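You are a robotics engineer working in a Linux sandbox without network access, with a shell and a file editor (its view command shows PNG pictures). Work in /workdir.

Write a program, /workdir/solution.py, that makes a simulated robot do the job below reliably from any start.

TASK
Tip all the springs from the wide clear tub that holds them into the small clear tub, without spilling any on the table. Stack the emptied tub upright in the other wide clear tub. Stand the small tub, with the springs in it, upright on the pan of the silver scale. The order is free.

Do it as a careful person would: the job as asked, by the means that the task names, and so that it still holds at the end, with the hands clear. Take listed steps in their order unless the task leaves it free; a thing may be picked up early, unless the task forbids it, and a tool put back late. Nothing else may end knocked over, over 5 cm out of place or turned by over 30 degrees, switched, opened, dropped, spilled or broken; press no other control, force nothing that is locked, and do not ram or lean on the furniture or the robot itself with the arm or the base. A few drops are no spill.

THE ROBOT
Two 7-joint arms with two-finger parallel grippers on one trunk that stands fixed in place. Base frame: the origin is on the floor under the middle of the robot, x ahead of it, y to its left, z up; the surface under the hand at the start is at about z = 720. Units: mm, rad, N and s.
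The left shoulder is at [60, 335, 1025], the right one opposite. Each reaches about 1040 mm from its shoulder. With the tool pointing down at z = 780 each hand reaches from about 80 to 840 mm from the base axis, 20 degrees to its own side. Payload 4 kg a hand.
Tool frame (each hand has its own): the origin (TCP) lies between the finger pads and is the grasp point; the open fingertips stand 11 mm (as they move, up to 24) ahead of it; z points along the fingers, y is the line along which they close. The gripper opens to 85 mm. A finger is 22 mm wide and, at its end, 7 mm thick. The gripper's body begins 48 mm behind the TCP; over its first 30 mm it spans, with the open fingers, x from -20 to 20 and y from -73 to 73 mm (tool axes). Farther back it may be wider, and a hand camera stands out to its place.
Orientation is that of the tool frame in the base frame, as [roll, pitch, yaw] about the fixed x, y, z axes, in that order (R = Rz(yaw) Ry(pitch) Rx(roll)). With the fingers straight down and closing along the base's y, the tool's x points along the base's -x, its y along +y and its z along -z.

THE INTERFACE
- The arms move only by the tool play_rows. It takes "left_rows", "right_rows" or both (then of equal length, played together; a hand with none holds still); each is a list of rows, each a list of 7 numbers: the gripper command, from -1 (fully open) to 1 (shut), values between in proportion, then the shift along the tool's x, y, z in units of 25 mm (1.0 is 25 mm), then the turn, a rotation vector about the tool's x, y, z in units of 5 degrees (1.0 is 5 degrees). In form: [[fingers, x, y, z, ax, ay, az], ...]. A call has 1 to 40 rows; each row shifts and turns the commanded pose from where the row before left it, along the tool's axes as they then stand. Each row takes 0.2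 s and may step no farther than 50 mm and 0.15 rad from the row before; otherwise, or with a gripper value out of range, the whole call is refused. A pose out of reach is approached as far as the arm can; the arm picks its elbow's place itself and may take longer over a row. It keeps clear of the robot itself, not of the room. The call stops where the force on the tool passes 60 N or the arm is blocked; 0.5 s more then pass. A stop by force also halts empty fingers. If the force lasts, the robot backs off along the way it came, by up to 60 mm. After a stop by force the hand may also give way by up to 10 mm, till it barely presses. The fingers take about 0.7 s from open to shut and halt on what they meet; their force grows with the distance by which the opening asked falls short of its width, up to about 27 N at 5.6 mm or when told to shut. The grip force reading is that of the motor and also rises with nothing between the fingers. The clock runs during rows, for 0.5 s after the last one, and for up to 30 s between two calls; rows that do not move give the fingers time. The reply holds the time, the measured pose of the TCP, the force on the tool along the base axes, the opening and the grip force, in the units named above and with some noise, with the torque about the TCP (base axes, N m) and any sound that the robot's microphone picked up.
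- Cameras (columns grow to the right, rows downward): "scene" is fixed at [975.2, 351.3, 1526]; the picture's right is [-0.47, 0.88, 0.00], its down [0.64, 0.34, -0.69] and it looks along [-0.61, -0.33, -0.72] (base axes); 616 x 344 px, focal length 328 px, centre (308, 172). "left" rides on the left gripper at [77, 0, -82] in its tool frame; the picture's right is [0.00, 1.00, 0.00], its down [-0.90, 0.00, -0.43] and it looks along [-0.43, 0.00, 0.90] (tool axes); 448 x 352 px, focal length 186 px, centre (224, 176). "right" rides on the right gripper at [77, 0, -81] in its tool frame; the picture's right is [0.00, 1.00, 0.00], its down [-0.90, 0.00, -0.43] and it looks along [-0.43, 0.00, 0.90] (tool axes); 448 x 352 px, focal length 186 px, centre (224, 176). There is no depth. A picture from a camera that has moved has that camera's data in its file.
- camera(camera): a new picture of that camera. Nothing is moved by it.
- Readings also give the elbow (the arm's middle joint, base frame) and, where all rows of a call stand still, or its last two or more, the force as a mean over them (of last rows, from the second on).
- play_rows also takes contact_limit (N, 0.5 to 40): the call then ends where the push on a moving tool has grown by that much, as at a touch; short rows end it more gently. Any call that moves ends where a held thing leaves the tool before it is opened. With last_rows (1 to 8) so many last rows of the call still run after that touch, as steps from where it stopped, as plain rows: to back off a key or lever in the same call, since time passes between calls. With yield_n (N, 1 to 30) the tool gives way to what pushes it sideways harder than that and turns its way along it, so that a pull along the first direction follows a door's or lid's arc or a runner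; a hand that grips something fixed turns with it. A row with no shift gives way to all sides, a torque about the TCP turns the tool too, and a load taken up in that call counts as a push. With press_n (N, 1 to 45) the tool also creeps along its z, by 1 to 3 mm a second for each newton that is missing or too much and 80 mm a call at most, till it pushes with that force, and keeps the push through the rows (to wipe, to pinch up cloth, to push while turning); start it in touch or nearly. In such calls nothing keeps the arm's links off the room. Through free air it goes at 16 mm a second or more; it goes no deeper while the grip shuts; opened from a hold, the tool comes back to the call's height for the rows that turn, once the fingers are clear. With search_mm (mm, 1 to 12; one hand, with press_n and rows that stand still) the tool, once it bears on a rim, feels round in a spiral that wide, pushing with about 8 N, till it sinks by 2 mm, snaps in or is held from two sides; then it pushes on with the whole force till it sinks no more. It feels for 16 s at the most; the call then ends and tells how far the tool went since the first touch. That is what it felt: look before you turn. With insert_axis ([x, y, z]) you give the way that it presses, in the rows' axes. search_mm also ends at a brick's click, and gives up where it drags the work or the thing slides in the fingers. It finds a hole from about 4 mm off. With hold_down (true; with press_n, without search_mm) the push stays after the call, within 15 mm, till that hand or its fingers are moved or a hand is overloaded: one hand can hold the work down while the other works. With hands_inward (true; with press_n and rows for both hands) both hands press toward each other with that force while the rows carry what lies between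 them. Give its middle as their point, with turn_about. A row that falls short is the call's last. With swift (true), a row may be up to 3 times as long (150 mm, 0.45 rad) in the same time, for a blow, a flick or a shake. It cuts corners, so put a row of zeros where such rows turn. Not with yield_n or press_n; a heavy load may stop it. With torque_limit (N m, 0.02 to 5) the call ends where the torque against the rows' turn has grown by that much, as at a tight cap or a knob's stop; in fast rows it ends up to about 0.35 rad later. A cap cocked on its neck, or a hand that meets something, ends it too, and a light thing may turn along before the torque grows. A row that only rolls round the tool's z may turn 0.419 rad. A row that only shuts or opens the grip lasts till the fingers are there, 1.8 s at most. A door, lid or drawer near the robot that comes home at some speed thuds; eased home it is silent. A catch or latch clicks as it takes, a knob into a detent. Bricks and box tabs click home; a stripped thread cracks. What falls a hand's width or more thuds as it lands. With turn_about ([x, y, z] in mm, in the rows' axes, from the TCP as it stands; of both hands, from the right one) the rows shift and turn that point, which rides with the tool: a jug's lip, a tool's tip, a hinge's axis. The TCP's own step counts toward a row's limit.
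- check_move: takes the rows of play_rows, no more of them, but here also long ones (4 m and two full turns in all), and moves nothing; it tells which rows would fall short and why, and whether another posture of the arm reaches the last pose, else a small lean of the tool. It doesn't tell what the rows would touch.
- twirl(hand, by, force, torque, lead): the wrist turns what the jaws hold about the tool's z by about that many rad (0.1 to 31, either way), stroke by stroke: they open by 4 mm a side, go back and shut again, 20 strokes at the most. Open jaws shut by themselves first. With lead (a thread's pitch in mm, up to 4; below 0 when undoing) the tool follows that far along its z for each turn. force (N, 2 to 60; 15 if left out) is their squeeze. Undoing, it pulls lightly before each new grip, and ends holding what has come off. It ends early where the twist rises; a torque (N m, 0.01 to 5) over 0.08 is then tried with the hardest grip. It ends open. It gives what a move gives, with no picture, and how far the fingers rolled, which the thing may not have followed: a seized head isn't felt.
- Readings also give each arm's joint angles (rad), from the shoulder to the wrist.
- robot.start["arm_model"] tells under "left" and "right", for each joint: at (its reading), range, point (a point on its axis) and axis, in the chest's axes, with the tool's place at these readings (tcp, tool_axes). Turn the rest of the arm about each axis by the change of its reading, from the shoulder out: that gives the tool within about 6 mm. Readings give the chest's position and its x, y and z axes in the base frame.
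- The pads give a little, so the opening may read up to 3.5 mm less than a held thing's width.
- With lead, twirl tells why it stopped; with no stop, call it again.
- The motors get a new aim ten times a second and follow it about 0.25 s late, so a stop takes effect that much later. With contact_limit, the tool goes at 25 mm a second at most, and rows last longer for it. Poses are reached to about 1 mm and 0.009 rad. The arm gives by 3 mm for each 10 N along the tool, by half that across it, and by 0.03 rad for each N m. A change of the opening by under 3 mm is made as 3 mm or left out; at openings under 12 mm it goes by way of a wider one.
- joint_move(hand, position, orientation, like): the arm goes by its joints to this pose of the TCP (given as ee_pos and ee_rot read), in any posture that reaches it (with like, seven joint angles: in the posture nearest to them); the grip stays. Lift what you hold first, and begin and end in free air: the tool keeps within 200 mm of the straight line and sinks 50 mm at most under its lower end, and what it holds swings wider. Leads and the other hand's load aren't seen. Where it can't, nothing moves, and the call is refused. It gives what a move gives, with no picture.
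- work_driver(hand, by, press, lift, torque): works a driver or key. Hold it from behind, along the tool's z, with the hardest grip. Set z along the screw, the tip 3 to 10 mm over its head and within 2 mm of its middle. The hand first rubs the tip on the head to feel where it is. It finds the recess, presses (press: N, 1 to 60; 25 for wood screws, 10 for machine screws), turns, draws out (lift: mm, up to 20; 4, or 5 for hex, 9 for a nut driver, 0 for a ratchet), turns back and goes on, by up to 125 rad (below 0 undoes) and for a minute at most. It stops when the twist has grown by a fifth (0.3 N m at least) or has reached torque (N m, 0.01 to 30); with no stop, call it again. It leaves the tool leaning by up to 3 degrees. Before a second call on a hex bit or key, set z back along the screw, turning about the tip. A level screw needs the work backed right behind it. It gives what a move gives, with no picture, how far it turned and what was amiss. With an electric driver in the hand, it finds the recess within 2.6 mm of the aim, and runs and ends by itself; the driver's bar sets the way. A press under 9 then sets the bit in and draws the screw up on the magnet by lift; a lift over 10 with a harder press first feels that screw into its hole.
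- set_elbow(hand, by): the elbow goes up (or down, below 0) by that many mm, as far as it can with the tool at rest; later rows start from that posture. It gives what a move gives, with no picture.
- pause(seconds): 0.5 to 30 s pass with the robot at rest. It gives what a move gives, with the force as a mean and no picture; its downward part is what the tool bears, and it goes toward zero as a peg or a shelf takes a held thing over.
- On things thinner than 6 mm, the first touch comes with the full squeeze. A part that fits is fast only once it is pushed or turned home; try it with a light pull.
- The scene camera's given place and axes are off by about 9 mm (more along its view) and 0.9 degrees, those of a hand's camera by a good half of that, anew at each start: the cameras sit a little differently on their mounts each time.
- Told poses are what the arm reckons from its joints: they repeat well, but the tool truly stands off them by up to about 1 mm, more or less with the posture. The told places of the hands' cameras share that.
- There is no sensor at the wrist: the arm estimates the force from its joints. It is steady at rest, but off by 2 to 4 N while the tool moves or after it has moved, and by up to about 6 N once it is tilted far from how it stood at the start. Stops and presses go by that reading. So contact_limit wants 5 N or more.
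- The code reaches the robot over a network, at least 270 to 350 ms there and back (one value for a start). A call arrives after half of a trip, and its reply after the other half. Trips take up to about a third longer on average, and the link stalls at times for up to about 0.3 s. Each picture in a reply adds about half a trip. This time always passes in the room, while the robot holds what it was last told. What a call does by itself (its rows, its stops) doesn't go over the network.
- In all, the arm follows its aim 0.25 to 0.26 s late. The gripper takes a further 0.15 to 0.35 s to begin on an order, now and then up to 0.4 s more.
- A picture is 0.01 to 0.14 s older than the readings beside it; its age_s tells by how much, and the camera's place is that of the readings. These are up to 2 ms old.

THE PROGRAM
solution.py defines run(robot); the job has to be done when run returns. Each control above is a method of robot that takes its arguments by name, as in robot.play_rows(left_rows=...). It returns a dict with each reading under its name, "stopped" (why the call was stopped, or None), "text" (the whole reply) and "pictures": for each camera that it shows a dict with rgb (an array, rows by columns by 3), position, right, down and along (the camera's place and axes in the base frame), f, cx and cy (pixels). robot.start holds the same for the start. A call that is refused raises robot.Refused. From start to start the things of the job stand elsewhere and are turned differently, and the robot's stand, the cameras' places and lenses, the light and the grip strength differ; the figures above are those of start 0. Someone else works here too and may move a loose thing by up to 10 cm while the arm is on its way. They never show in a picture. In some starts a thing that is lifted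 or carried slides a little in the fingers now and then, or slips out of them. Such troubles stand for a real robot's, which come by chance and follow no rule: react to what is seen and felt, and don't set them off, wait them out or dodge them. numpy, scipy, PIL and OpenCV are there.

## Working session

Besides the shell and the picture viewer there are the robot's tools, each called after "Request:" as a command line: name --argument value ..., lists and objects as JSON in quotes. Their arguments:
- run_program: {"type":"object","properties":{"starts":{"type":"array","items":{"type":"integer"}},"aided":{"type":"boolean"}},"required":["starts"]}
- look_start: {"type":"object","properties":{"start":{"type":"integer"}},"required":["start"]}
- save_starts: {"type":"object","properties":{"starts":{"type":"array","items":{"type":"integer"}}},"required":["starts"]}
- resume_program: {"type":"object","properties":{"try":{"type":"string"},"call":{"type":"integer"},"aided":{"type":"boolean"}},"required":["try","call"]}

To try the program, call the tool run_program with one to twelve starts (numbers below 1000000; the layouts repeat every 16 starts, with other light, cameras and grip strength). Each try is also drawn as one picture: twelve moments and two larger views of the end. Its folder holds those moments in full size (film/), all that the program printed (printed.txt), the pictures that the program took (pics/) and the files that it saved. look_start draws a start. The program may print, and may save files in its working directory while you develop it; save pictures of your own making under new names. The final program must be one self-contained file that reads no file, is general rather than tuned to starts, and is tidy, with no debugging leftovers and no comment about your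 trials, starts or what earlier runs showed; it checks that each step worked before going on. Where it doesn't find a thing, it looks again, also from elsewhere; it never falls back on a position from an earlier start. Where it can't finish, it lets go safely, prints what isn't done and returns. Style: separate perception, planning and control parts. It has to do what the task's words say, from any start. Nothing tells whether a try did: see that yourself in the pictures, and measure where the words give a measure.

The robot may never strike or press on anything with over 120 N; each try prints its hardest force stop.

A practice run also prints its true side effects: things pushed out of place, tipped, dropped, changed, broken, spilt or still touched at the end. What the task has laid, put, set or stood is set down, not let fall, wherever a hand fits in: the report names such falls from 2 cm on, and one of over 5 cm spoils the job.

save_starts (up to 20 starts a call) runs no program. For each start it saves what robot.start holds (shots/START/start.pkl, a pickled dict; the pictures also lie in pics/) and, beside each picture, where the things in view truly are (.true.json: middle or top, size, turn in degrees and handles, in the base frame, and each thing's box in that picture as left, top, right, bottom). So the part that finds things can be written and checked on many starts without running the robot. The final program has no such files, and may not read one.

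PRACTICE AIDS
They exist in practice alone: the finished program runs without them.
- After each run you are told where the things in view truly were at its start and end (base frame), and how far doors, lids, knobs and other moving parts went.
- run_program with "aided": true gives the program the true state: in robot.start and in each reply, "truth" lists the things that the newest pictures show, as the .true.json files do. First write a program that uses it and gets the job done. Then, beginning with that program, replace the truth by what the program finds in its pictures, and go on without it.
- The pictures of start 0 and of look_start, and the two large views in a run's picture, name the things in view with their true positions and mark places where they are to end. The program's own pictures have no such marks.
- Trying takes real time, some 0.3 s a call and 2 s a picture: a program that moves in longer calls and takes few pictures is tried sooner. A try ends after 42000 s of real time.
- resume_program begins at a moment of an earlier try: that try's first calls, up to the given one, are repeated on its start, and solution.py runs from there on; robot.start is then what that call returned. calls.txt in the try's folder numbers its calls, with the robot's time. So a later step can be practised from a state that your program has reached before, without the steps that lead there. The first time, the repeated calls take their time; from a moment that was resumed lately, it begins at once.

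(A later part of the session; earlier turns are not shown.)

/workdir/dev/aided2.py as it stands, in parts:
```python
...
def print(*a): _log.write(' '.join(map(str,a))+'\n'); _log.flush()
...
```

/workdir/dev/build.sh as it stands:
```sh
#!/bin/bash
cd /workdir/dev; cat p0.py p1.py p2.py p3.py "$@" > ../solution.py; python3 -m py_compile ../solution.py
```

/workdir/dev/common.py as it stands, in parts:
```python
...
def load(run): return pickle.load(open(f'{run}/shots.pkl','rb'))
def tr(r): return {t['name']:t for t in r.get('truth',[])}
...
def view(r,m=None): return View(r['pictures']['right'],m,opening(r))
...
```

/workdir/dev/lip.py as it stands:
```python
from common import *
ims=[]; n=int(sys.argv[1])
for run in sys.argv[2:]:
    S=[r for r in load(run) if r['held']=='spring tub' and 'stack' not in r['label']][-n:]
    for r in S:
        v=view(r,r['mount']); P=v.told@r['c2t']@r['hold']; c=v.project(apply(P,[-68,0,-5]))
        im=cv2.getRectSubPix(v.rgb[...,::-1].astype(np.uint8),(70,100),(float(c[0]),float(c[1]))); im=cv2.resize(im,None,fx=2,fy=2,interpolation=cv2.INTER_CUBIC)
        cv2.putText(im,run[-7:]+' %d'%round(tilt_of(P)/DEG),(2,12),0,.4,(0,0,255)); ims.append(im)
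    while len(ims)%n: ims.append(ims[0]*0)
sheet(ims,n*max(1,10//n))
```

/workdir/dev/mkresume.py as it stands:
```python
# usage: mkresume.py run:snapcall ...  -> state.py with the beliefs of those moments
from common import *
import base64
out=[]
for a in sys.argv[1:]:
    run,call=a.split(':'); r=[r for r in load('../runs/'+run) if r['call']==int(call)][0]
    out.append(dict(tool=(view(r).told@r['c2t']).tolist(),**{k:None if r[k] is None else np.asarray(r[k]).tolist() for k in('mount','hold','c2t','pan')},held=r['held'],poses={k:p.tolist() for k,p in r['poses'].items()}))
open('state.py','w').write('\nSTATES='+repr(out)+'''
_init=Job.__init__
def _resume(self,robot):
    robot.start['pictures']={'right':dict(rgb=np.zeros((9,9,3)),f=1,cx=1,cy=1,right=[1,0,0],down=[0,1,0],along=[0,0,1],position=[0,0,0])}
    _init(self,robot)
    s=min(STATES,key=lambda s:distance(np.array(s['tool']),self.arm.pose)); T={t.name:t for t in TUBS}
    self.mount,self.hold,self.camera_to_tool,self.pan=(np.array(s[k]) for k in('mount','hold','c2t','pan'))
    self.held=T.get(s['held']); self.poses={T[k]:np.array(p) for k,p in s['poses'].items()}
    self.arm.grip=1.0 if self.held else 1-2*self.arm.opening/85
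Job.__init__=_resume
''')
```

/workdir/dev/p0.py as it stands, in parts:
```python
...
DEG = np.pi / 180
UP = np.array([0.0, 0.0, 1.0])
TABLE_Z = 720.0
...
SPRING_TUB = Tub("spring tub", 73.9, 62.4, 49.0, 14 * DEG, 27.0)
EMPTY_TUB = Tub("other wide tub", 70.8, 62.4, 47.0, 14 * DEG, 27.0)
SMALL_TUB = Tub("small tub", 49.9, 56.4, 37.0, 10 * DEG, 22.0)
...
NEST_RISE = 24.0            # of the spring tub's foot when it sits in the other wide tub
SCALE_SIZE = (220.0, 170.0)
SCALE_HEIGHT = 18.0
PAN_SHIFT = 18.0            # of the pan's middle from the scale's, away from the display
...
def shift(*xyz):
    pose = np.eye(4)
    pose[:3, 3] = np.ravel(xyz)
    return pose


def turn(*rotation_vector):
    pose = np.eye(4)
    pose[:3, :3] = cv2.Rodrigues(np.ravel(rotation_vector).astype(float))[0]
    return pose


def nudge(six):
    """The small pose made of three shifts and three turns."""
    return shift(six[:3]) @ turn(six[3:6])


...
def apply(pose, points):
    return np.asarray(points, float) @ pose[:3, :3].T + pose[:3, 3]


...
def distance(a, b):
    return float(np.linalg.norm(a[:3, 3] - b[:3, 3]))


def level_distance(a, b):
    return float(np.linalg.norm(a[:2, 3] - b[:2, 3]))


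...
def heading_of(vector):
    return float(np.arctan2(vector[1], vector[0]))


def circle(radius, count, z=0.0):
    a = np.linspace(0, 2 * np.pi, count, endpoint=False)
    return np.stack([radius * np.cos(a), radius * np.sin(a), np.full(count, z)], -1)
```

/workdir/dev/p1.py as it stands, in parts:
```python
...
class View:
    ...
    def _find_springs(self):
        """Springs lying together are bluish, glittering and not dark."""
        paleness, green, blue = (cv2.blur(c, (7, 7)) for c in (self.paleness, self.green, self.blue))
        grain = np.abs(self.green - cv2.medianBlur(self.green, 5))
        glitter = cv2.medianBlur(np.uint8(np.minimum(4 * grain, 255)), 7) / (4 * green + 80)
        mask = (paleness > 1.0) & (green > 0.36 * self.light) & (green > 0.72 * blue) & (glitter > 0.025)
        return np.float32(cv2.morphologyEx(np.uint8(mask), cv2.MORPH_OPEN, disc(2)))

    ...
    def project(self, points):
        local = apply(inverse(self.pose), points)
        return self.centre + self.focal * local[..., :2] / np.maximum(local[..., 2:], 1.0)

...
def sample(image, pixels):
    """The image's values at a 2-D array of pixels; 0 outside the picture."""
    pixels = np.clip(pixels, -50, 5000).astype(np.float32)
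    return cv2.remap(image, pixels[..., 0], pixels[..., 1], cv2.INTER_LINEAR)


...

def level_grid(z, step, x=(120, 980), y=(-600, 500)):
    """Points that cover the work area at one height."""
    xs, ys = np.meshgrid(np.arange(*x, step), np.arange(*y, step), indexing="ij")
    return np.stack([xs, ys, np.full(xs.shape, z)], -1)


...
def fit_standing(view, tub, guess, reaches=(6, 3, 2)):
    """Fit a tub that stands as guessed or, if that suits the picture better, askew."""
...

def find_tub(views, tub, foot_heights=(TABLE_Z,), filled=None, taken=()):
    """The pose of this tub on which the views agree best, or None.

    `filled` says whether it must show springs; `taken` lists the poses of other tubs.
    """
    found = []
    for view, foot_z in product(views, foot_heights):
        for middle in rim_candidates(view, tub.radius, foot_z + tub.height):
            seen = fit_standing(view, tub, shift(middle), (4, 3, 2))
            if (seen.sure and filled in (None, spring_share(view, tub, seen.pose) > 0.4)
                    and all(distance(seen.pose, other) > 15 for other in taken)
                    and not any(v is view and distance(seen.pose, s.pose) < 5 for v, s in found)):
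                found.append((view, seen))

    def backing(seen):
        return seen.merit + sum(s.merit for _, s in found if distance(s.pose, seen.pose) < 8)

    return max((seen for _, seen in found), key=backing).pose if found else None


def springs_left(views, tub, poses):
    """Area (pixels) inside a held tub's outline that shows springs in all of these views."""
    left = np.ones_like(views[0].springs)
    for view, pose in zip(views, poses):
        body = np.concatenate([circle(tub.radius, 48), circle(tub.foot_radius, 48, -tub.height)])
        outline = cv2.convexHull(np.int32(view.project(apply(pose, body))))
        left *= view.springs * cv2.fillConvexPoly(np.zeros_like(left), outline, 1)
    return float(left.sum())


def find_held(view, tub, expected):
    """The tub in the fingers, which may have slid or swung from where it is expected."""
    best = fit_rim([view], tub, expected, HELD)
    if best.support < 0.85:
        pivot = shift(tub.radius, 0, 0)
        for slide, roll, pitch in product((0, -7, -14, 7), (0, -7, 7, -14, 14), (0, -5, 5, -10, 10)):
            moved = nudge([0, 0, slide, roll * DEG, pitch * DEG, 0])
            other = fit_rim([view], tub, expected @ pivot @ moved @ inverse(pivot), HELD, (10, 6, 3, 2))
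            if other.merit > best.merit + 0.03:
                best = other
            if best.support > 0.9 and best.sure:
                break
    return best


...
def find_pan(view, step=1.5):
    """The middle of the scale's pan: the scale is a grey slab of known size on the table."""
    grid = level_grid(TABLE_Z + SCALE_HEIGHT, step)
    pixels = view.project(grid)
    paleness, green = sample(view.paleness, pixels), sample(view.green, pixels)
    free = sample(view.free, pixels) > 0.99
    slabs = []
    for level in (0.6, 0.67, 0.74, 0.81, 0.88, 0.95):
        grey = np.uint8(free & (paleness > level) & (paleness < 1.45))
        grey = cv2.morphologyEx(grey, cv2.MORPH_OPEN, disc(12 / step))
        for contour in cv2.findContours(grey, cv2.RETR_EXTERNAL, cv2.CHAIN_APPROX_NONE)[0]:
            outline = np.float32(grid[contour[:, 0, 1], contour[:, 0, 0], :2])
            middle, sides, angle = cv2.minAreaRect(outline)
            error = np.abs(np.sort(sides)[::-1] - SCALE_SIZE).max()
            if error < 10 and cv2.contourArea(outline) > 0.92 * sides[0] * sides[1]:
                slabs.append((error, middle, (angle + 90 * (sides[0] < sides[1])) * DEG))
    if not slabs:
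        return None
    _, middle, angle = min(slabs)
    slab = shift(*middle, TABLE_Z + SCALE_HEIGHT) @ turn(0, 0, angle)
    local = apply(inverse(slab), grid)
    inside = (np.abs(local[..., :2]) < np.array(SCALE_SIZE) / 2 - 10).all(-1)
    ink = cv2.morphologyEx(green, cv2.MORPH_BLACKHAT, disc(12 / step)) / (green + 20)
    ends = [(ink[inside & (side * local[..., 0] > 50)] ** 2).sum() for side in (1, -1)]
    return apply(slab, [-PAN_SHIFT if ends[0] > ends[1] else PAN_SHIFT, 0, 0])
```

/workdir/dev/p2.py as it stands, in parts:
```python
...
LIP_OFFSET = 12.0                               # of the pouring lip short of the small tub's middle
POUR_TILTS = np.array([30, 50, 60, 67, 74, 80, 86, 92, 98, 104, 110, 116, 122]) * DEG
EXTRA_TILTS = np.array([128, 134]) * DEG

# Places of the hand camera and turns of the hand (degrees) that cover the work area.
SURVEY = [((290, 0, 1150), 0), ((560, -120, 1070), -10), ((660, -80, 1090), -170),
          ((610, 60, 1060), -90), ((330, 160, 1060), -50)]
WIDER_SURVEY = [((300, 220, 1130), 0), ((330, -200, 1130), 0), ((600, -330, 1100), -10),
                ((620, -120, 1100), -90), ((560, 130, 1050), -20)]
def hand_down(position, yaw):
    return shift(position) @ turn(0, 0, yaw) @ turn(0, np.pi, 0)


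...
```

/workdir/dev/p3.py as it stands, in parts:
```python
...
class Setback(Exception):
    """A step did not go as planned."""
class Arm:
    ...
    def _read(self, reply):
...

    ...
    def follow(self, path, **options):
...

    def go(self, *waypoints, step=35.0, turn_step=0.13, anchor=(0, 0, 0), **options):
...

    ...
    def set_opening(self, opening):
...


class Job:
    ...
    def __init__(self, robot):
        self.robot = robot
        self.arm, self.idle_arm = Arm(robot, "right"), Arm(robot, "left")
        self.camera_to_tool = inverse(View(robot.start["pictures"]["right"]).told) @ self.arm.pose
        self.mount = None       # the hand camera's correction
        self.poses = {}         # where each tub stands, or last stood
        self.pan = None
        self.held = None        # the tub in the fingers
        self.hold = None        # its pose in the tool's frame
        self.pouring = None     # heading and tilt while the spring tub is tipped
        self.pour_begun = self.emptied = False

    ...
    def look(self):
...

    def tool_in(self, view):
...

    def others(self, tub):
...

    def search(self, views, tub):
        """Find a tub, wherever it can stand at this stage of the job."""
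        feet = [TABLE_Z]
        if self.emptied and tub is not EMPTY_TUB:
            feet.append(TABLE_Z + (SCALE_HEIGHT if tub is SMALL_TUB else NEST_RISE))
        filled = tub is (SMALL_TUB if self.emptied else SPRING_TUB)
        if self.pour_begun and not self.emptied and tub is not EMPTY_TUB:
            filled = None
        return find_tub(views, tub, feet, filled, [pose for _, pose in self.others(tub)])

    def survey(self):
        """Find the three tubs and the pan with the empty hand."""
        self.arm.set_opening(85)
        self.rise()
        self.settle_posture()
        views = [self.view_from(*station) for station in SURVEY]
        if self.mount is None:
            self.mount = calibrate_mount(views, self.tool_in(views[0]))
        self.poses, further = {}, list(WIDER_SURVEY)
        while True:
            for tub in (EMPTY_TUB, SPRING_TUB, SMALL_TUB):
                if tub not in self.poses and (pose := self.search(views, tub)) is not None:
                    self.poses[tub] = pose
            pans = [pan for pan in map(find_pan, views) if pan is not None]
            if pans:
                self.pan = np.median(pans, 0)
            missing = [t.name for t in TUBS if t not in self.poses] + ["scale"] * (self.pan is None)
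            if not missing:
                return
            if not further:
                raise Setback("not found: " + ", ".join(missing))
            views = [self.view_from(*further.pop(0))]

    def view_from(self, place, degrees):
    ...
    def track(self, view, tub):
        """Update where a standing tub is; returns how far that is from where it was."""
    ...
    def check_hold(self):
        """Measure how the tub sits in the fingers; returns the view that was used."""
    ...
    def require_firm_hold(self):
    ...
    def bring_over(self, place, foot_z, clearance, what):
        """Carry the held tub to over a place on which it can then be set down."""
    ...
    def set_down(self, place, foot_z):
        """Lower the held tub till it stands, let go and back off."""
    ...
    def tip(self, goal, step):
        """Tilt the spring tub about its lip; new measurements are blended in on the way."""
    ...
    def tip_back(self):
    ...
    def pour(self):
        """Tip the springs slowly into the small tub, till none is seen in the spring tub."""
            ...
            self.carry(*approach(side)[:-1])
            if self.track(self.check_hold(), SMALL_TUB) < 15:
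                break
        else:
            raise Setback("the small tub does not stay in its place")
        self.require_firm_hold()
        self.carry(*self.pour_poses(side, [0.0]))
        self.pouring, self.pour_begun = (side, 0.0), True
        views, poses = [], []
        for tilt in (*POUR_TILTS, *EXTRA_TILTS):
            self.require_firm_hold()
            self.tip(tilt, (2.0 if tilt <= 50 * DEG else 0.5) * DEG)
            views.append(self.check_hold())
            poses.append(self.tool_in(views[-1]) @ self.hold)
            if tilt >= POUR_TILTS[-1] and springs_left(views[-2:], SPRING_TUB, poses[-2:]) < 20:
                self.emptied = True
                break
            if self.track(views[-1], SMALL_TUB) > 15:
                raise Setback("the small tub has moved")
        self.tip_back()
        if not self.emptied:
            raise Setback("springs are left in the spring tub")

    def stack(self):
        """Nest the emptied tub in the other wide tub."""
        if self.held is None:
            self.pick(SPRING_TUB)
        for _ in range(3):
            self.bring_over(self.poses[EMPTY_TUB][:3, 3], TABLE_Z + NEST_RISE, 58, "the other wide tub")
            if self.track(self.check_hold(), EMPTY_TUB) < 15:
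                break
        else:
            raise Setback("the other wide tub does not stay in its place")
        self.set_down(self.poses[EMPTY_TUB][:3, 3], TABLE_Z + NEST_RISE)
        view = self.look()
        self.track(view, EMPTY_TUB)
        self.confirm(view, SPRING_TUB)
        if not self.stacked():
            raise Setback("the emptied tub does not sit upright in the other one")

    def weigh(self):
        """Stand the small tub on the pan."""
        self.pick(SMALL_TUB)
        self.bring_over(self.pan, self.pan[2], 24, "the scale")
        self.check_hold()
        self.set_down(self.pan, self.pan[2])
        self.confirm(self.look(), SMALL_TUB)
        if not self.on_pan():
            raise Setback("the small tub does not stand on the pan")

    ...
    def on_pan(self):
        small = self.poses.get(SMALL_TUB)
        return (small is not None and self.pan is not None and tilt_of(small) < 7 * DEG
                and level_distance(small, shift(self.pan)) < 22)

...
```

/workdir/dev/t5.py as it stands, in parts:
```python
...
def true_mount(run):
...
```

Request:
resume_program --try "008_start19" --call 54 --aided true

```text
start 19: the program ran to its end; ended at 144 s after 15 calls; force stops 0; side effects: spring tub is still touched; picture: runs/011_start19/film.png
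truly, at the start (base frame, mm): clear spring tub middle [323.0, 194.0, 751.0], turned -69.0 degrees; small packing tub middle [430.0, -87.0, 748.0], turned -180.0 degrees; empty clear tub middle [612.0, -180.0, 751.0], turned -102.0 degrees; small scale pan top [740.0, 52.0, 738.0], turned -180.0 degrees; finished cord lock middle [388.0, -235.0, 729.0], turned 108.0 degrees; finished cord lock middle [345.0, -235.0, 729.0], turned 62.0 degrees; finished cord lock middle [388.0, -275.0, 729.0], turned 77.0 degrees; green parts tray middle [345.0, -255.0, 737.0], turned -178.0 degrees; finished cord lock middle [345.0, -275.0, 729.0], turned 107.0 degrees; finished cord lock middle [302.0, -235.0, 729.0], turned -113.0 degrees; finished cord lock middle [302.0, -275.0, 729.0], turned -107.0 degrees; finished cord lock middle [510.0, -325.0, 725.0], turned -70.0 degrees; cord lock barrel middle [451.0, 197.0, 725.0], turned 165.0 degrees; cord lock barrel middle [380.0, -6.0, 725.0], turned -5.0 degrees; cord lock barrel middle [413.0, 2.0, 725.0], turned -85.0 degrees; finished cord lock middle [565.0, -300.0, 725.0], turned 25.0 degrees
truly, at the end (base frame, mm): clear spring tub middle [437.0, -118.0, 999.0], turned -148.0 degrees; small packing tub middle [430.0, -87.0, 748.0], turned 180.0 degrees; empty clear tub middle [612.0, -180.0, 751.0], turned -102.0 degrees; small scale pan top [740.0, 52.0, 738.0], turned -180.0 degrees; finished cord lock middle [388.0, -235.0, 729.0], turned 108.0 degrees; finished cord lock middle [388.0, -275.0, 729.0], turned 77.0 degrees; finished cord lock middle [345.0, -235.0, 729.0], turned 62.0 degrees; green parts tray middle [345.0, -255.0, 737.0], turned -178.0 degrees; finished cord lock middle [345.0, -275.0, 729.0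], turned 107.0 degrees; finished cord lock middle [302.0, -235.0, 729.0], turned -113.0 degrees; finished cord lock middle [510.0, -325.0, 725.0], turned -70.0 degrees; finished cord lock middle [302.0, -275.0, 729.0], turned -107.0 degrees; finished cord lock middle [565.0, -300.0, 725.0], turned 25.0 degrees; cord lock barrel middle [413.0, 2.0, 725.0], turned -85.0 degrees; cord lock barrel middle [380.0, -6.0, 725.0], turned -5.0 degrees; cord lock barrel middle [347.0, -10.0, 725.0], turned -145.0 degrees
truly, parts that move: small scale tare button slides from 0 (shut) to 2 (open) mm: -0 at the start, -0 to -0 on the way, -0 at the end
```

```bash
cd /workdir/dev; python3 lip.py 8 ../runs/009* ../runs/010* ../runs/011*; ls ../runs/009*/film | tail -4
```

```text
08_110s.png
09_125s.png
10_133s.png
11_141s.png
```

View /tmp/m.png

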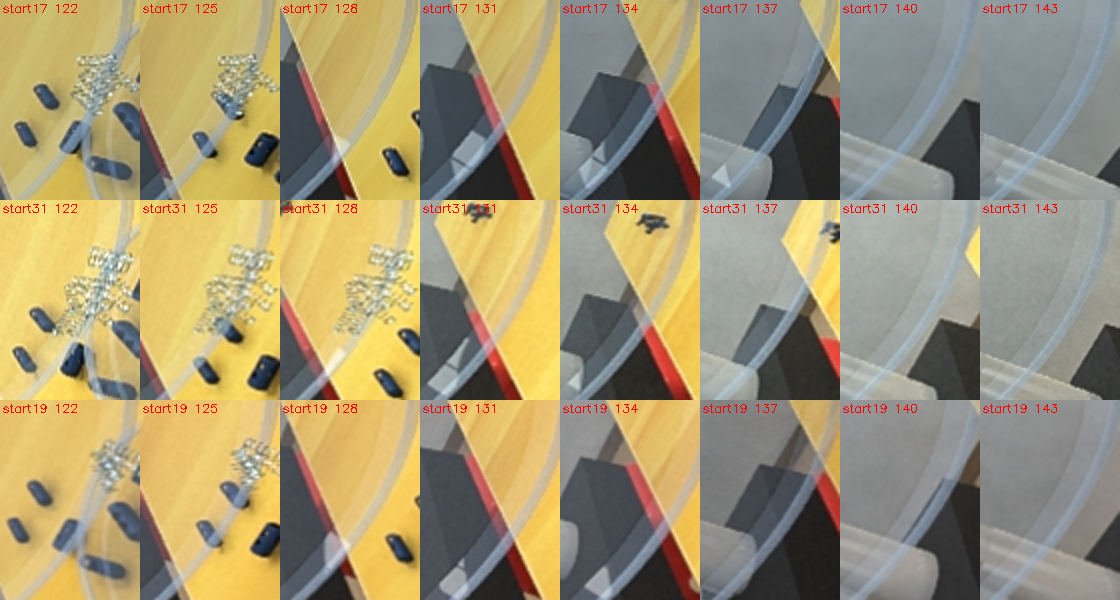

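```bash
cd /workdir/dev; grep -A1 "^6[0-5] " ../runs/008_start19/log.txt | cut -c1-170; python3 mkresume.py 008_start19:65
cat > e2.py <<'E'
def experiment(j):
    p=j.poses[SPRING_TUB][:3,3]; p=np.array([604.,-182,p[2]]); yaw=heading_of(-j.arm.aim[:3,0])
    j.arm.set_opening(0); j.arm.go(hand_down(p+[0,0,60],yaw),hand_down(p+[0,0,-25],yaw),step=15); j.look()
    for f in (5,10,20):
        r=j.robot.play_rows(right_rows=[[1,0,0,0,0,0,0]]*12,press_n=f); j.arm._read(r); j.arm.aim=j.arm.pose; j.look()
    j.arm.go(hand_down(p+[0,0,60],yaw),step=15); j.look()
E
./build.sh rec.py state.py e2.py
```

```text
60 stack.set_down t 131.8 [548.6, -186.0, 805.6] F [-2.1, 0.9, 2.2] o 4.0 q [0.1, 0.7, -0.3, 1.9, 0.8, 0.3, 0.6]
61 SNAP 25 stack.set_down.check_hold clear s[615, -180, 790]/0 small p[430, -87, 748]/0 empty c[612, -180, 751]/0
   belief oth[611, -180, 783]/0 sma[431, -90, 775]/0 held mid[612, -180, 791]/0 depth 39.5 swing [-0.6, -4.0, -0.4]
62 stack.set_down t 134.3 [548.8, -186.0, 802.8] F [-3.3, -0.1, 8.4] o 4.0 q [0.1, 0.7, -0.3, 1.9, 0.8, 0.3, 0.6] stopped in row 6 (right hand): the force on the tool cha
63 stack.set_down.let_go t 136.4 [548.6, -185.8, 804.5] F [-2.2, 0.2, 3.6] o 18.0 q [0.1, 0.7, -0.3, 1.9, 0.8, 0.3, 0.6]
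64 stack.set_down.let_go t 139.2 [520.8, -188.7, 887.8] F [-0.4, 0.3, -0.2] o 18.0 q [-0.0, 0.5, -0.5, 2.0, 0.6, 0.5, 0.8]
65 SNAP 26 stack clear s[603, -183, 776]/5 small p[430, -87, 748]/0 empty c[605, -181, 751]/0
   belief oth[604, -181, 783]/0 sma[431, -90, 775]/0 spr[604, -182, 807]/5
```

Request:
resume_program --try "008_start19" --call 64 --aided true

```text
start 19: the program crashed; ended at 159 s after 10 calls; force stops 0; side effects: none; picture: runs/012_start19/film.png
truly, at the start (base frame, mm): clear spring tub middle [323.0, 194.0, 751.0], turned -69.0 degrees; small packing tub middle [430.0, -87.0, 748.0], turned -180.0 degrees; empty clear tub middle [612.0, -180.0, 751.0], turned -102.0 degrees; small scale pan top [740.0, 52.0, 738.0], turned -180.0 degrees; finished cord lock middle [388.0, -235.0, 729.0], turned 108.0 degrees; finished cord lock middle [345.0, -235.0, 729.0], turned 62.0 degrees; finished cord lock middle [388.0, -275.0, 729.0], turned 77.0 degrees; green parts tray middle [345.0, -255.0, 737.0], turned -178.0 degrees; finished cord lock middle [345.0, -275.0, 729.0], turned 107.0 degrees; finished cord lock middle [302.0, -235.0, 729.0], turned -113.0 degrees; finished cord lock middle [302.0, -275.0, 729.0], turned -107.0 degrees; finished cord lock middle [510.0, -325.0, 725.0], turned -70.0 degrees; cord lock barrel middle [451.0, 197.0, 725.0], turned 165.0 degrees; cord lock barrel middle [380.0, -6.0, 725.0], turned -5.0 degrees; cord lock barrel middle [413.0, 2.0, 725.0], turned -85.0 degrees; finished cord lock middle [565.0, -300.0, 725.0], turned 25.0 degrees
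truly, at the end (base frame, mm): clear spring tub middle [605.0, -180.0, 775.0], turned -122.0 degrees; small packing tub middle [430.0, -87.0, 748.0], turned 180.0 degrees; empty clear tub middle [605.0, -180.0, 751.0], turned -99.0 degrees; small scale pan top [740.0, 52.0, 738.0], turned -180.0 degrees; finished cord lock middle [565.0, -300.0, 725.0], turned 25.0 degrees; finished cord lock middle [660.0, -305.0, 725.0], turned -20.0 degrees; finished cord lock middle [510.0, -325.0, 725.0], turned -70.0 degrees; finished cord lock middle [388.0, -235.0, 729.0], turned 108.0 degrees; steel spring middle [387.0, -126.0, 722.0], turned 167.0 degrees; finished cord lock middle [388.0, -275.0, 729.0], turned 77.0 degrees; steel spring middle [368.0, -116.0, 722.0], turned 55.0 degrees; cord lock button middle [355.0, -241.0, 729.0], slid to -0.0 (shut 0.0, open 5.0); cord lock plunger middle [503.0, 50.0, 723.0], turned 111.0 degrees; cord lock button middle [356.0, -272.0, 729.0], slid to -0.0 (shut 0.0, open 5.0); cord lock plunger middle [553.0, 76.0, 723.0], turned -8.0 degrees; finished cord lock middle [345.0, -235.0, 729.0], turned 62.0 degrees
truly, parts that move: small scale tare button slides from 0 (shut) to 2 (open) mm: -0 at the start, -0 to -0 on the way, -0 at the end; cord lock button slides from 0 (shut) to 5 (open) mm: -0 at the start, -0 to -0 on the way, -0 at the end
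Traceback (most recent call last):
  File "solution.py", line 1054, in run
    try: globals().get('experiment', Job.do)(job[0])
         ~~~~~~~~~~~~~~~~~~~~~~~~~~~~~~~~~~~^^^^^^^^
  File "solution.py", line 1074, in experiment
    j.arm.go(hand_down(p+[0,0,60],yaw),step=15); j.look()
    ~~~~~~~~^^^^^^^^^^^^^^^^^^^^^^^^^^^^^^^^^^^
  File "solution.py", line 645, in go
    self.follow(eased_path(self.aim, waypoints, step, turn_step, anchor), **options)
    ~~~~~~~~~~~^^^^^^^^^^^^^^^^^^^^^^^^^^^^^^^^^^^^^^^^^^^^^^^^^^^^^^^^^^^^^^^^^^^^^
  File "solution.py", line 642, in follow
    raise Setback(ended)
<run_path>.Setback: the arm fell short
```

```bash
cd /workdir; grep -v belief runs/012*/log.txt | cut -c1-250
```

```text
1  t 140.5 [520.5, -188.5, 888.1] F [-1.1, 1.0, 0.8] o 0.0 q [-0.0, 0.5, -0.5, 1.9, 0.6, 0.6, 0.8]
2  t 144.6 [604.3, -182.1, 781.6] F [-1.0, 1.8, 2.9] o 0.0 q [-0.0, 0.9, -0.5, 1.4, 0.5, 0.9, 1.0]
3 SNAP 0  clear s[605, -180, 775]/0 small p[430, -87, 748]/0 empty c[605, -180, 751]/0
4  t 148.3 [603.9, -182.4, 776.6] F [-1.4, 1.6, 4.6] o 0.0 q [-0.0, 1.0, -0.5, 1.4, 0.5, 0.9, 1.0]
5 SNAP 1  clear s[605, -180, 775]/0 small p[430, -87, 748]/0 empty c[605, -180, 751]/0
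6  t 152.1 [604.7, -182.0, 771.3] F [0.6, 1.9, 9.1] o 0.0 q [-0.0, 1.0, -0.5, 1.4, 0.5, 0.9, 1.0]
7 SNAP 2  clear s[605, -180, 775]/0 small p[430, -87, 748]/0 empty c[605, -180, 751]/0
8  t 155.9 [605.2, -181.7, 771.2] F [-3.7, 0.0, 20.9] o 0.0 q [-0.0, 1.0, -0.5, 1.4, 0.5, 0.9, 1.0]
9 SNAP 3  clear s[605, -179, 775]/0 small p[430, -87, 748]/0 empty c[605, -179, 751]/0
10  t 159.1 [603.5, -182.6, 856.7] F [0.2, 0.8, -1.4] o 0.0 q [-0.0, 0.8, -0.6, 1.3, 0.5, 1.1, 1.1]
```

```bash
cd /workdir; for r in runs/00[78]*; do echo -n "$r: "; grep -o "depth [0-9.]*" $r/log.txt | cut -d' ' -f2 | awk '{printf "%.0f ", $1}' | cut -c1-100; done; grep -A1 "SNAP" runs/008_start19/log.txt | sed -n '60,78p' | grep -v "^--" | sed 's/small p.*//; s/belief.*held//' | paste - -
```

```text
runs/007_start0: 27 29 29 28 28 28 28 28 28 28 28 28 28 28 27 27 28 27 27 22 24 24 24 24 
runs/007_start5: 27 27 27 28 27 27 27 27 26 26 26 26 26 26 26 26 27 26 26 22 24 25 24 24 
runs/008_start17: 27 28 28 28 28 27 27 27 27 27 27 27 27 27 26 27 27 27 26 22 23 23 23 23 
runs/008_start18: 27 28 28 28 28 28 28 28 28 28 28 27 28 27 27 27 26 28 28 27 22 21 21 20 20 
runs/008_start19: 27 27 28 29 30 30 30 30 30 30 30 30 30 30 30 30 32 40 40 22 23 22 20 20 
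runs/008_start20: 27 28 28 31 33 32 33 33 33 33 33 33 33 33 33 32 34 41 41 22 22 22 21 21 
runs/008_start22: 24 24 24 24 24 24 23 24 24 25 25 26 25 25 25 24 24 25 24 22 22 22 20 18 27 24 2 1 0 
runs/008_start23: 27 27 27 28 28 28 27 27 27 28 28 28 27 27 27 26 27 27 27 22 20 20 22 22 
runs/008_start24: 27 26 26 26 26 26 27 24 25 24 24 25 27 26 26 25 25 26 27 27 26 24 24 26 27 27 25 24 24 24 27 26 25 2
runs/008_start25: 27 27 27 27 27 27 27 27 27 27 27 26 26 26 26 26 27 26 26 22 22 22 23 23 
runs/008_start26: 27 27 28 28 28 28 28 28 28 28 28 28 28 28 27 27 28 24 28 27 22 22 22 22 22 
runs/008_start28: 27 27 28 27 27 26 26 26 26 26 26 25 24 24 24 24 24 25 25 22 26 27 25 24 
runs/008_start30: 27 29 29 29 28 27 27 28 28 28 28 27 26 26 26 27 27 31 32 22 23 23 24 23 
runs/008_start31: 27 28 28 28 28 28 27 27 27 27 27 27 27 27 26 26 26 27 27 22 21 22 23 23 
49 SNAP 20 pour.check_hold clear s[430, -64, 852]/104 	    mid[428, -64, 855]/104 depth 30.0 swing [-1.2, -2.6, -0.6]
51 SNAP 21 pour.check_hold clear s[432, -72, 853]/110 	    mid[429, -73, 856]/110 depth 29.8 swing [-1.2, -2.5, -0.8]
53 SNAP 22 pour.check_hold clear s[433, -81, 853]/117 	    mid[431, -83, 856]/116 depth 30.4 swing [-1.2, -2.6, -0.6]
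55 SNAP 23 pour.check_hold clear s[434, -89, 874]/122 	    mid[431, -92, 878]/122 depth 31.5 swing [-1.2, -2.8, -0.6]
59 SNAP 24 stack.check_hold clear s[614, -181, 838]/2 	    mid[611, -180, 840]/1 depth 39.7 swing [-0.9, -4.3, -0.4]
61 SNAP 25 stack.set_down.check_hold clear s[615, -180, 790]/0 	    mid[612, -180, 791]/0 depth 39.5 swing [-0.6, -4.0, -0.4]
```

View /workdir/runs/009_start17/film/10_133s.png

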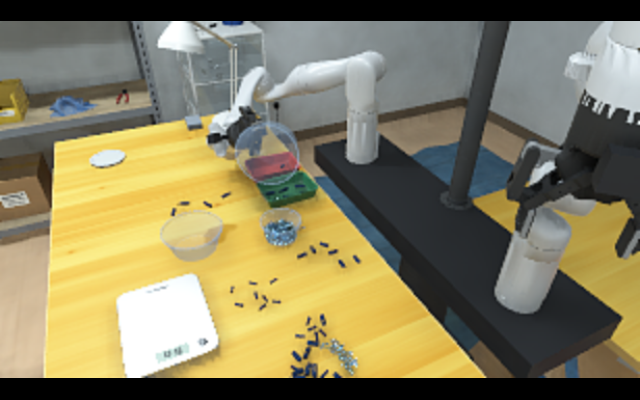

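```bash
cd /workdir/dev; cat > a.py <<'E'
from common import *
def glit(v):
    grain=np.abs(v.blue-cv2.medianBlur(v.blue,5))
    return cv2.medianBlur(np.uint8(np.minimum(8*grain,255)),9)/8/(cv2.blur(v.blue,(9,9))+20)*v.free
def left(rs):
    m=None
    for r in rs:
        v=view(r,r['mount']); P=v.told@r['c2t']@r['hold']; tub=SPRING_TUB
        body=np.concatenate([circle(tub.radius,48),circle(tub.foot_radius,48,-tub.height)])
        body=body[body[:,0]<-20]
        o=cv2.fillConvexPoly(np.zeros_like(v.blue),cv2.convexHull(np.int32(v.project(apply(P,body)))),1)
        g=glit(v)*o; m=g if m is None else np.minimum(m,g)
    return '%.3f'%np.sort(m.ravel())[-30]
for run in sorted(glob.glob('../runs/009*')+glob.glob('../runs/01[01]*')):
    S=load(run); print(run[-11:],[left(S[i:i+2]) for i in range(len(S)-1)],'single',[left([r]) for r in S])
for run in sorted(glob.glob('../runs/00[78]*')):
    S=[r for r in load(run) if r['label']=='pour.check_hold']
    if len(S)<14: continue
    f=[fit_standing(view(r,r['mount']),SMALL_TUB,r['poses']['small tub']) for r in S[:14]]
    print(run[-7:],left(S[12:14]),' '.join('%2d/%2d'%(min(99,s.support*100),min(99,s.in_sight*100)) for s in f))
E
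python3 a.py
```

```text
009_start17 ['0.066', '0.019', '0.013', '0.020', '0.013', '0.011', '0.013'] single ['0.083', '0.083', '0.095', '0.082', '0.080', '0.017', '0.015', '0.017']
010_start31 ['0.086', '0.083', '0.045', '0.018', '0.015', '0.012', '0.014'] single ['0.097', '0.114', '0.097', '0.104', '0.096', '0.022', '0.016', '0.019']
011_start19 ['0.055', '0.014', '0.013', '0.029', '0.011', '0.013', '0.011'] single ['0.073', '0.080', '0.073', '0.099', '0.088', '0.042', '0.028', '0.015']
_start0 0.049 98/96 99/74 98/61 98/53 99/54 97/35 93/35 97/30 97/30 99/20 99/24 97/63 97/64 85/40
_start5 0.055 95/99 98/70 99/59 99/55 97/35 97/35 99/30 97/30 96/22 96/25 92/34 90/50 99/59 90/42
start17 0.060 99/95 98/72 99/60 99/35 97/36 99/35 97/36 96/22 99/24 99/22 91/28 99/61 98/61 90/41
start18 0.041 96/95 99/72 99/61 95/53 93/49 95/35 97/34 93/27 99/30 96/27 85/29 99/61 98/62 80/41
start19 0.052 97/96 98/66 98/55 99/37 97/40 97/35 97/35 96/26 97/28 85/23 93/25 99/58 99/59 84/44
start20 0.040 97/95 99/73 99/60 98/42 99/45 99/34 99/36 99/25 99/31 96/25 97/28 99/64 99/65 82/42
start22 0.027 98/98 99/64 91/40 89/39 95/39 99/42 99/27 96/27 86/24 99/24 98/42 98/50 99/58 98/47
start23 0.030 99/96 99/69 95/58 99/43 99/45 97/32 99/37 96/23 99/23 92/23 96/25 99/56 99/59 90/42
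start25 0.048 97/99 98/70 98/54 99/36 99/35 97/33 97/32 95/33 99/22 99/21 97/31 90/54 97/55 90/41
start26 0.042 99/97 98/68 99/59 99/36 97/36 99/30 99/32 99/23 99/24 99/25 96/25 98/61 99/63 91/37
start28 0.040 98/97 98/69 99/55 95/38 91/37 93/36 97/37 96/22 93/24 90/25 90/27 99/55 99/55 90/35
start30 0.021 95/99 99/68 91/51 96/44 99/43 97/32 97/32 99/26 93/26 99/23 90/26 99/57 98/57 79/36
start31 0.067 99/96 98/72 98/60 98/45 94/43 95/35 97/37 93/27 99/28 88/28 89/31 98/60 99/60 90/42
```

```bash
cd /workdir/dev; cat > ed.py <<'E'
def sub(f,a,b):
    s=open('/workdir/dev/'+f).read(); assert s.count(a)==1,(f,s.count(a),a[:60]); open('/workdir/dev/'+f,'w').write(s.replace(a,b))
def between(f,a,z,b):
    s=open('/workdir/dev/'+f).read(); assert s.count(a)==1,(f,a); i=s.index(a); j=s.index(z,i+len(a)) if z else len(s)
    open('/workdir/dev/'+f,'w').write(s[:i]+b+s[j:])
E
cat > a.py <<'E'
from ed import *
between('p1.py','def springs_left(','def find_held(','''def springs_left(views, tub, poses):
    """Whether springs lie on the low side of a tipped tub. They glitter at the same pixels
    in all views, while the room behind them passes by."""
    low_side = np.concatenate([circle(tub.radius, 48), circle(tub.foot_radius, 48, -tub.height)])
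    low_side = low_side[low_side[:, 0] < -20]
    glitter = []
    for view, pose in zip(views, poses):
        outline = cv2.convexHull(np.int32(view.project(apply(pose, low_side))))
        inside = cv2.fillConvexPoly(np.zeros_like(view.free), outline, 1)
        glitter.append(glitter_of(view.blue, 9) * view.free * inside)
    return (np.min(glitter, 0) > 0.035).sum() > 30


''')
sub('p1.py','''        grain = np.abs(self.green - cv2.medianBlur(self.green, 5))
        glitter = cv2.medianBlur(np.uint8(np.minimum(4 * grain, 255)), 7) / (4 * green + 80)
        mask = (paleness > 1.0) & (green > 0.36 * self.light) & (green > 0.72 * blue) & (glitter > 0.025)
''','''        mask = ((paleness > 1.0) & (green > 0.36 * self.light) & (green > 0.72 * blue)
                & (glitter_of(self.green, 7) > 0.025))
''')
sub('p1.py','''def level_grid(''','''def glitter_of(channel, size):
    """How much the pixels of a patch typically differ from their neighbours, as a share."""
    grain = np.uint8(np.minimum(4 * np.abs(channel - cv2.medianBlur(channel, 5)), 255))
    return cv2.medianBlur(grain, size) / (4 * cv2.blur(channel, (size, size)) + 80)


def level_grid(''')
sub('p1.py','''filled=None, taken=()):
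    """The pose of this tub on which the views agree best, or None.

    `filled` says whether it must show springs; `taken` lists the poses of other tubs.
''','''filled=None, taken=(), last=None):
    """The pose of this tub on which the views agree best, or None.

    `filled` says whether it must show springs; `taken` lists the poses of other tubs. Of two
    tubs that look alike, the one at the `last` pose of this tub is preferred.
''')
sub('p1.py','''        return seen.merit + sum(s.merit for _, s in found if distance(s.pose, seen.pose) < 8)
''','''        unmoved = last is not None and distance(seen.pose, last) < 8
        return 3 * unmoved + seen.merit + sum(s.merit for _, s in found if distance(s.pose, seen.pose) < 8)
''')
sub('p1.py','''    """The middle of the scale's pan: the scale is a grey slab of known size on the table."""''',
'''    """The pose of the scale's pan, its x toward the display, or None. The scale is a grey
    slab of known size on the table."""''')
sub('p1.py','''    return apply(slab, [-PAN_SHIFT if ends[0] > ends[1] else PAN_SHIFT, 0, 0])
''','''    return slab @ turn(0, 0, 0 if ends[0] > ends[1] else np.pi) @ shift(-PAN_SHIFT, 0, 0)


def scale_edge_share(view, pan):
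    """Share of the scale's outline, as far as it is in sight, that is where this pose puts it."""
    way = circle(1.0, 96)[None]
    outline = way / np.abs(way[..., :2] / SCALE_SIZE * 2).max(-1, keepdims=True) + (PAN_SHIFT, 0, 0)
    inner, outer = (view.project(apply(pan, outline + by * way)) for by in (-14, 24))
    in_sight = np.minimum(sample(view.clear, inner), sample(view.clear, outer)) > 0.99
    edge = sample(view.paleness, inner) > sample(view.paleness, outer) + 0.06
    return (edge & in_sight).sum() / max(in_sight.sum(), 10)
''')
sub('p2.py','''POUR_TILTS = np.array([30, 50, 60, 67, 74, 80, 86, 92, 98, 104, 110, 116, 122]) * DEG
EXTRA_TILTS = np.array([128, 134]) * DEG
''','''POUR_TILTS = np.array([30, 50, 60, 67, *range(74, 141, 6)]) * DEG
''')
between('p3.py','        views, poses = [], []\n        for tilt in (*POUR','    def stack(','''        views = []
        for tilt in POUR_TILTS:
            self.require_firm_hold()
            self.tip(tilt, (2.0 if tilt <= 50 * DEG else 0.5) * DEG)
            views.append(self.check_hold())
            if self.track(views[-1], SMALL_TUB) > 15:
                raise Setback("the small tub has moved")
        self.poured = True
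        for _ in range(3):
            poses = [self.tool_in(view) @ self.hold for view in views[-3:]]
            self.emptied = not springs_left(views[-3:], SPRING_TUB, poses)
            if self.emptied:
                break
            self.arm.follow([shift(8 * UP) @ self.arm.aim, self.arm.aim] * 5)
            views[-1] = self.check_hold()
        self.tip_back()

''')
sub('p3.py','self.pour_begun = self.emptied = False','self.pour_begun = self.poured = self.emptied = False')
between('p3.py','    def search(','    def survey(','''    def search(self, views, tub, last=None):
        """Find a tub, wherever it can stand at this stage of the job."""
        feet = [TABLE_Z]
        if self.poured and tub is not EMPTY_TUB:
            feet.append(TABLE_Z + (SCALE_HEIGHT if tub is SMALL_TUB else NEST_RISE))
        filled = tub is (SMALL_TUB if self.poured else SPRING_TUB)
        if self.pour_begun and not self.poured and tub is not EMPTY_TUB:
            filled = None
        return find_tub(views, tub, feet, filled, [pose for _, pose in self.others(tub)], last)

''')
between('p3.py','        self.poses, further = {}','            missing =','''        last, self.poses, further = self.poses, {}, list(WIDER_SURVEY)
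        while True:
            for tub in (EMPTY_TUB, SPRING_TUB, SMALL_TUB):
                if tub not in self.poses and (pose := self.search(views, tub, last.get(tub))) is not None:
                    self.poses[tub] = pose
            self.locate_pan(views)
''')
sub('p3.py','''            views = [self.view_from(*further.pop(0))]
''','''            views.append(self.view_from(*further.pop(0)))

    def locate_pan(self, views):
        pans = [pan for pan in map(find_pan, views) if pan is not None]
        if pans:
            self.pan = min(pans, key=lambda pan: sum(distance(pan, other) for other in pans))
        elif self.pan is not None and max(scale_edge_share(view, self.pan) for view in views) < 0.7:
            self.pan = None
''')
sub('p3.py','''        self.bring_over(self.pan, self.pan[2], 24, "the scale")
        self.check_hold()
        self.set_down(self.pan, self.pan[2])
''','''        place = self.pan[:3, 3]
        self.bring_over(place, place[2], 24, "the scale")
        if scale_edge_share(self.check_hold(), self.pan) < 0.7:
            raise Setback("the scale is no longer where it was")
        self.set_down(place, place[2])
''')
sub('p3.py','level_distance(small, shift(self.pan))','level_distance(small, self.pan)')
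sub('p3.py','''        if not self.emptied:
            self.pour()''','''        if not self.poured:
            self.pour()''')
E
python3 a.py; cat > a.py <<'E'
from common import *
for run in sorted(glob.glob('../runs/00[78]*')):
    A=load(run); S=[r for r in A if r['label']=='weigh.check_hold']
    if not S: continue
    m=nudge(np.load(run+'/true_mount.npy'))
    pans=[p for p in (find_pan(view(r,m)) for r in A[:5]) if p is not None]
    pan=min(pans,key=lambda pan:sum(distance(pan,o) for o in pans)); v=view(S[0],m)
    print(run[-7:],len(pans),(pan[:3,3]-tr(S[0])['small scale pan']['top']).round(),'%.2f'%scale_edge_share(v,pan),'moved',[ '%.2f'%max(scale_edge_share(v,shift(d*w)@pan) for w in circle(1,12)) for d in (20,30,50,80)],'survey',['%.2f'%scale_edge_share(view(r,m),pan) for r in A[:5]])
E
python3 a.py
```

```text
_start0 1 [-2. -2.  0.] 1.00 moved ['1.00', '0.93', '0.87', '0.86'] survey ['1.00', '1.00', '1.00', '1.00', '1.00']
_start5 3 [-2.  0.  0.] 1.00 moved ['1.00', '0.94', '0.91', '0.88'] survey ['1.00', '1.00', '1.00', '1.00', '1.00']
start17 1 [-4. -1.  0.] 1.00 moved ['0.98', '0.88', '0.87', '0.88'] survey ['1.00', '1.00', '1.00', '1.00', '1.00']
start18 1 [-2. -0.  0.] 1.00 moved ['0.98', '0.89', '0.88', '0.87'] survey ['1.00', '1.00', '1.00', '1.00', '1.00']
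start19 2 [-6. -1.  0.] 1.00 moved ['0.98', '0.89', '0.87', '0.83'] survey ['1.00', '1.00', '1.00', '1.00', '1.00']
start20 3 [-4. -2.  0.] 1.00 moved ['0.98', '0.90', '0.85', '0.87'] survey ['1.00', '1.00', '0.98', '1.00', '1.00']
start22 2 [-6. -0.  0.] 1.00 moved ['1.00', '0.94', '0.92', '0.95'] survey ['1.00', '1.00', '1.00', '1.00', '1.00']
start23 3 [-3. -1.  0.] 1.00 moved ['1.00', '0.94', '0.89', '0.91'] survey ['1.00', '1.00', '1.00', '1.00', '1.00']
start25 3 [-3.  0.  0.] 1.00 moved ['1.00', '0.98', '0.92', '0.91'] survey ['1.00', '1.00', '1.00', '1.00', '1.00']
start26 3 [-3.  0.  0.] 1.00 moved ['0.98', '0.88', '0.88', '0.87'] survey ['1.00', '1.00', '1.00', '1.00', '1.00']
start28 2 [-2. -0.  0.] 1.00 moved ['1.00', '0.89', '0.85', '0.84'] survey ['1.00', '1.00', '1.00', '1.00', '1.00']
start30 3 [-4. -1.  0.] 1.00 moved ['1.00', '0.94', '0.88', '0.89'] survey ['1.00', '1.00', '1.00', '1.00', '1.00']
start31 3 [-3. -1.  0.] 1.00 moved ['1.00', '0.90', '0.87', '0.84'] survey ['1.00', '1.00', '1.00', '1.00', '1.00']
```

```bash
cd /workdir; python3 dev/show.py 4 0.8 '^(0|1|2|3|4|26|32|34):' 008_start17
```

```text
(no output)
```

View /tmp/m.png

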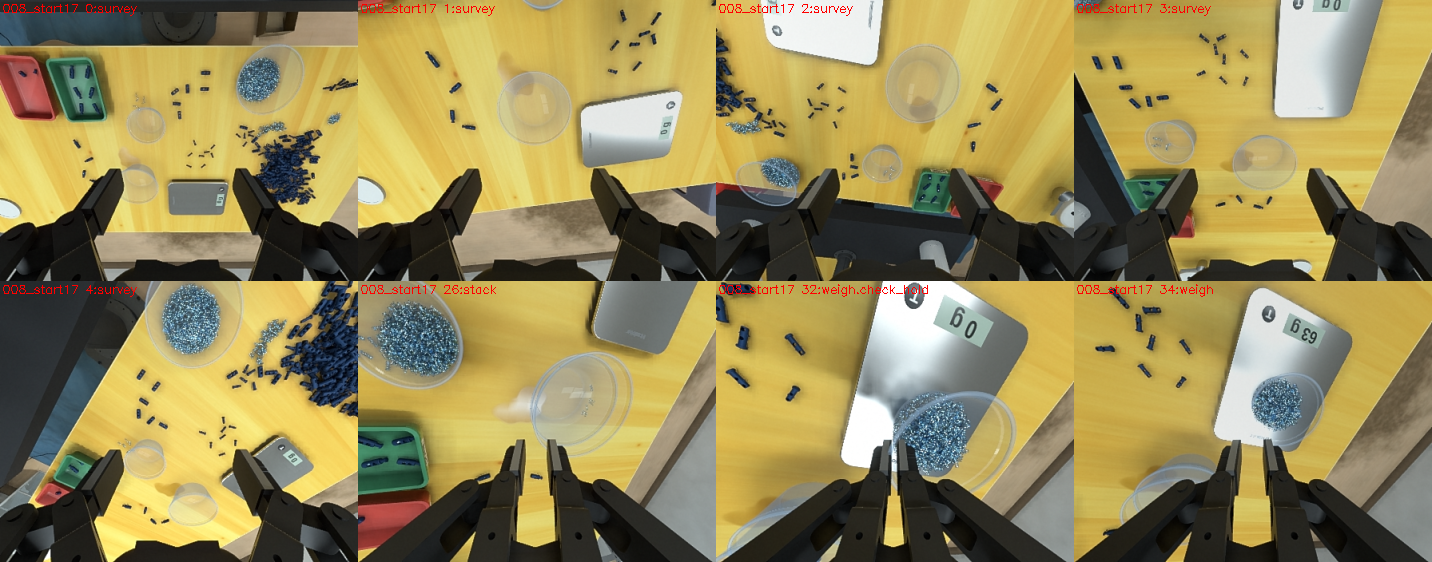

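```bash
cd /workdir/dev; cat > b.py <<'E'
from ed import *
between('p1.py','def scale_edge_share(',None,'''def scale_in_place(view, pan):
    """Whether at least three sides of the scale are in sight, each where this pose puts it."""
    along, sides = np.linspace(-0.8, 0.8, 24)[None, :, None], []
    half = np.array([*SCALE_SIZE, 0]) / 2
    for out in circle(1.0, 4):
        edge = (out + along * np.cross(UP, out)) * half + (PAN_SHIFT, 0, 0)
        inner, outer = (view.project(apply(pan, edge + by * out)) for by in (-16, 22))
        in_sight = np.minimum(sample(view.clear, inner), sample(view.clear, outer)) > 0.99
        if in_sight.sum() >= 3:
            sides.append(np.median((sample(view.paleness, inner) - sample(view.paleness, outer))[in_sight]))
    return len(sides) >= 3 and min(sides) > 0.08
''')
sub('p3.py','max(scale_edge_share(view, self.pan) for view in views) < 0.7','not any(scale_in_place(view, self.pan) for view in views)')
sub('p3.py','if scale_edge_share(self.check_hold(), self.pan) < 0.7:','if not scale_in_place(self.check_hold(), self.pan):')
sub('p2.py','((610, 60, 1060), -90)','((570, 130, 1060), -90)')
E
python3 b.py; sed -i 's/scale_edge_share/scale_in_place/g; s/%.2f/%d/g' a.py; python3 a.py
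```

```text
_start0 1 [-2. -2.  0.] 1 moved ['1', '0', '0', '0'] survey ['1', '1', '1', '1', '1']
_start5 3 [-2.  0.  0.] 1 moved ['1', '0', '0', '0'] survey ['1', '1', '1', '1', '1']
start17 1 [-4. -1.  0.] 1 moved ['1', '0', '0', '1'] survey ['1', '1', '1', '1', '1']
start18 1 [-2. -0.  0.] 1 moved ['1', '0', '0', '0'] survey ['1', '1', '1', '1', '1']
start19 2 [-6. -1.  0.] 1 moved ['1', '0', '0', '0'] survey ['1', '1', '1', '1', '1']
start20 3 [-4. -2.  0.] 1 moved ['1', '0', '0', '1'] survey ['1', '1', '1', '1', '1']
start22 2 [-6. -0.  0.] 1 moved ['1', '0', '0', '1'] survey ['1', '1', '1', '1', '1']
start23 3 [-3. -1.  0.] 1 moved ['1', '0', '0', '1'] survey ['1', '1', '1', '1', '1']
start25 3 [-3.  0.  0.] 0 moved ['1', '0', '0', '0'] survey ['1', '1', '1', '1', '1']
start26 3 [-3.  0.  0.] 1 moved ['1', '0', '0', '0'] survey ['1', '1', '1', '1', '1']
start28 2 [-2. -0.  0.] 1 moved ['1', '0', '0', '0'] survey ['1', '1', '1', '1', '1']
start30 3 [-4. -1.  0.] 1 moved ['1', '0', '0', '0'] survey ['1', '1', '1', '1', '1']
start31 3 [-3. -1.  0.] 1 moved ['1', '0', '0', '0'] survey ['1', '1', '1', '1', '1']
```

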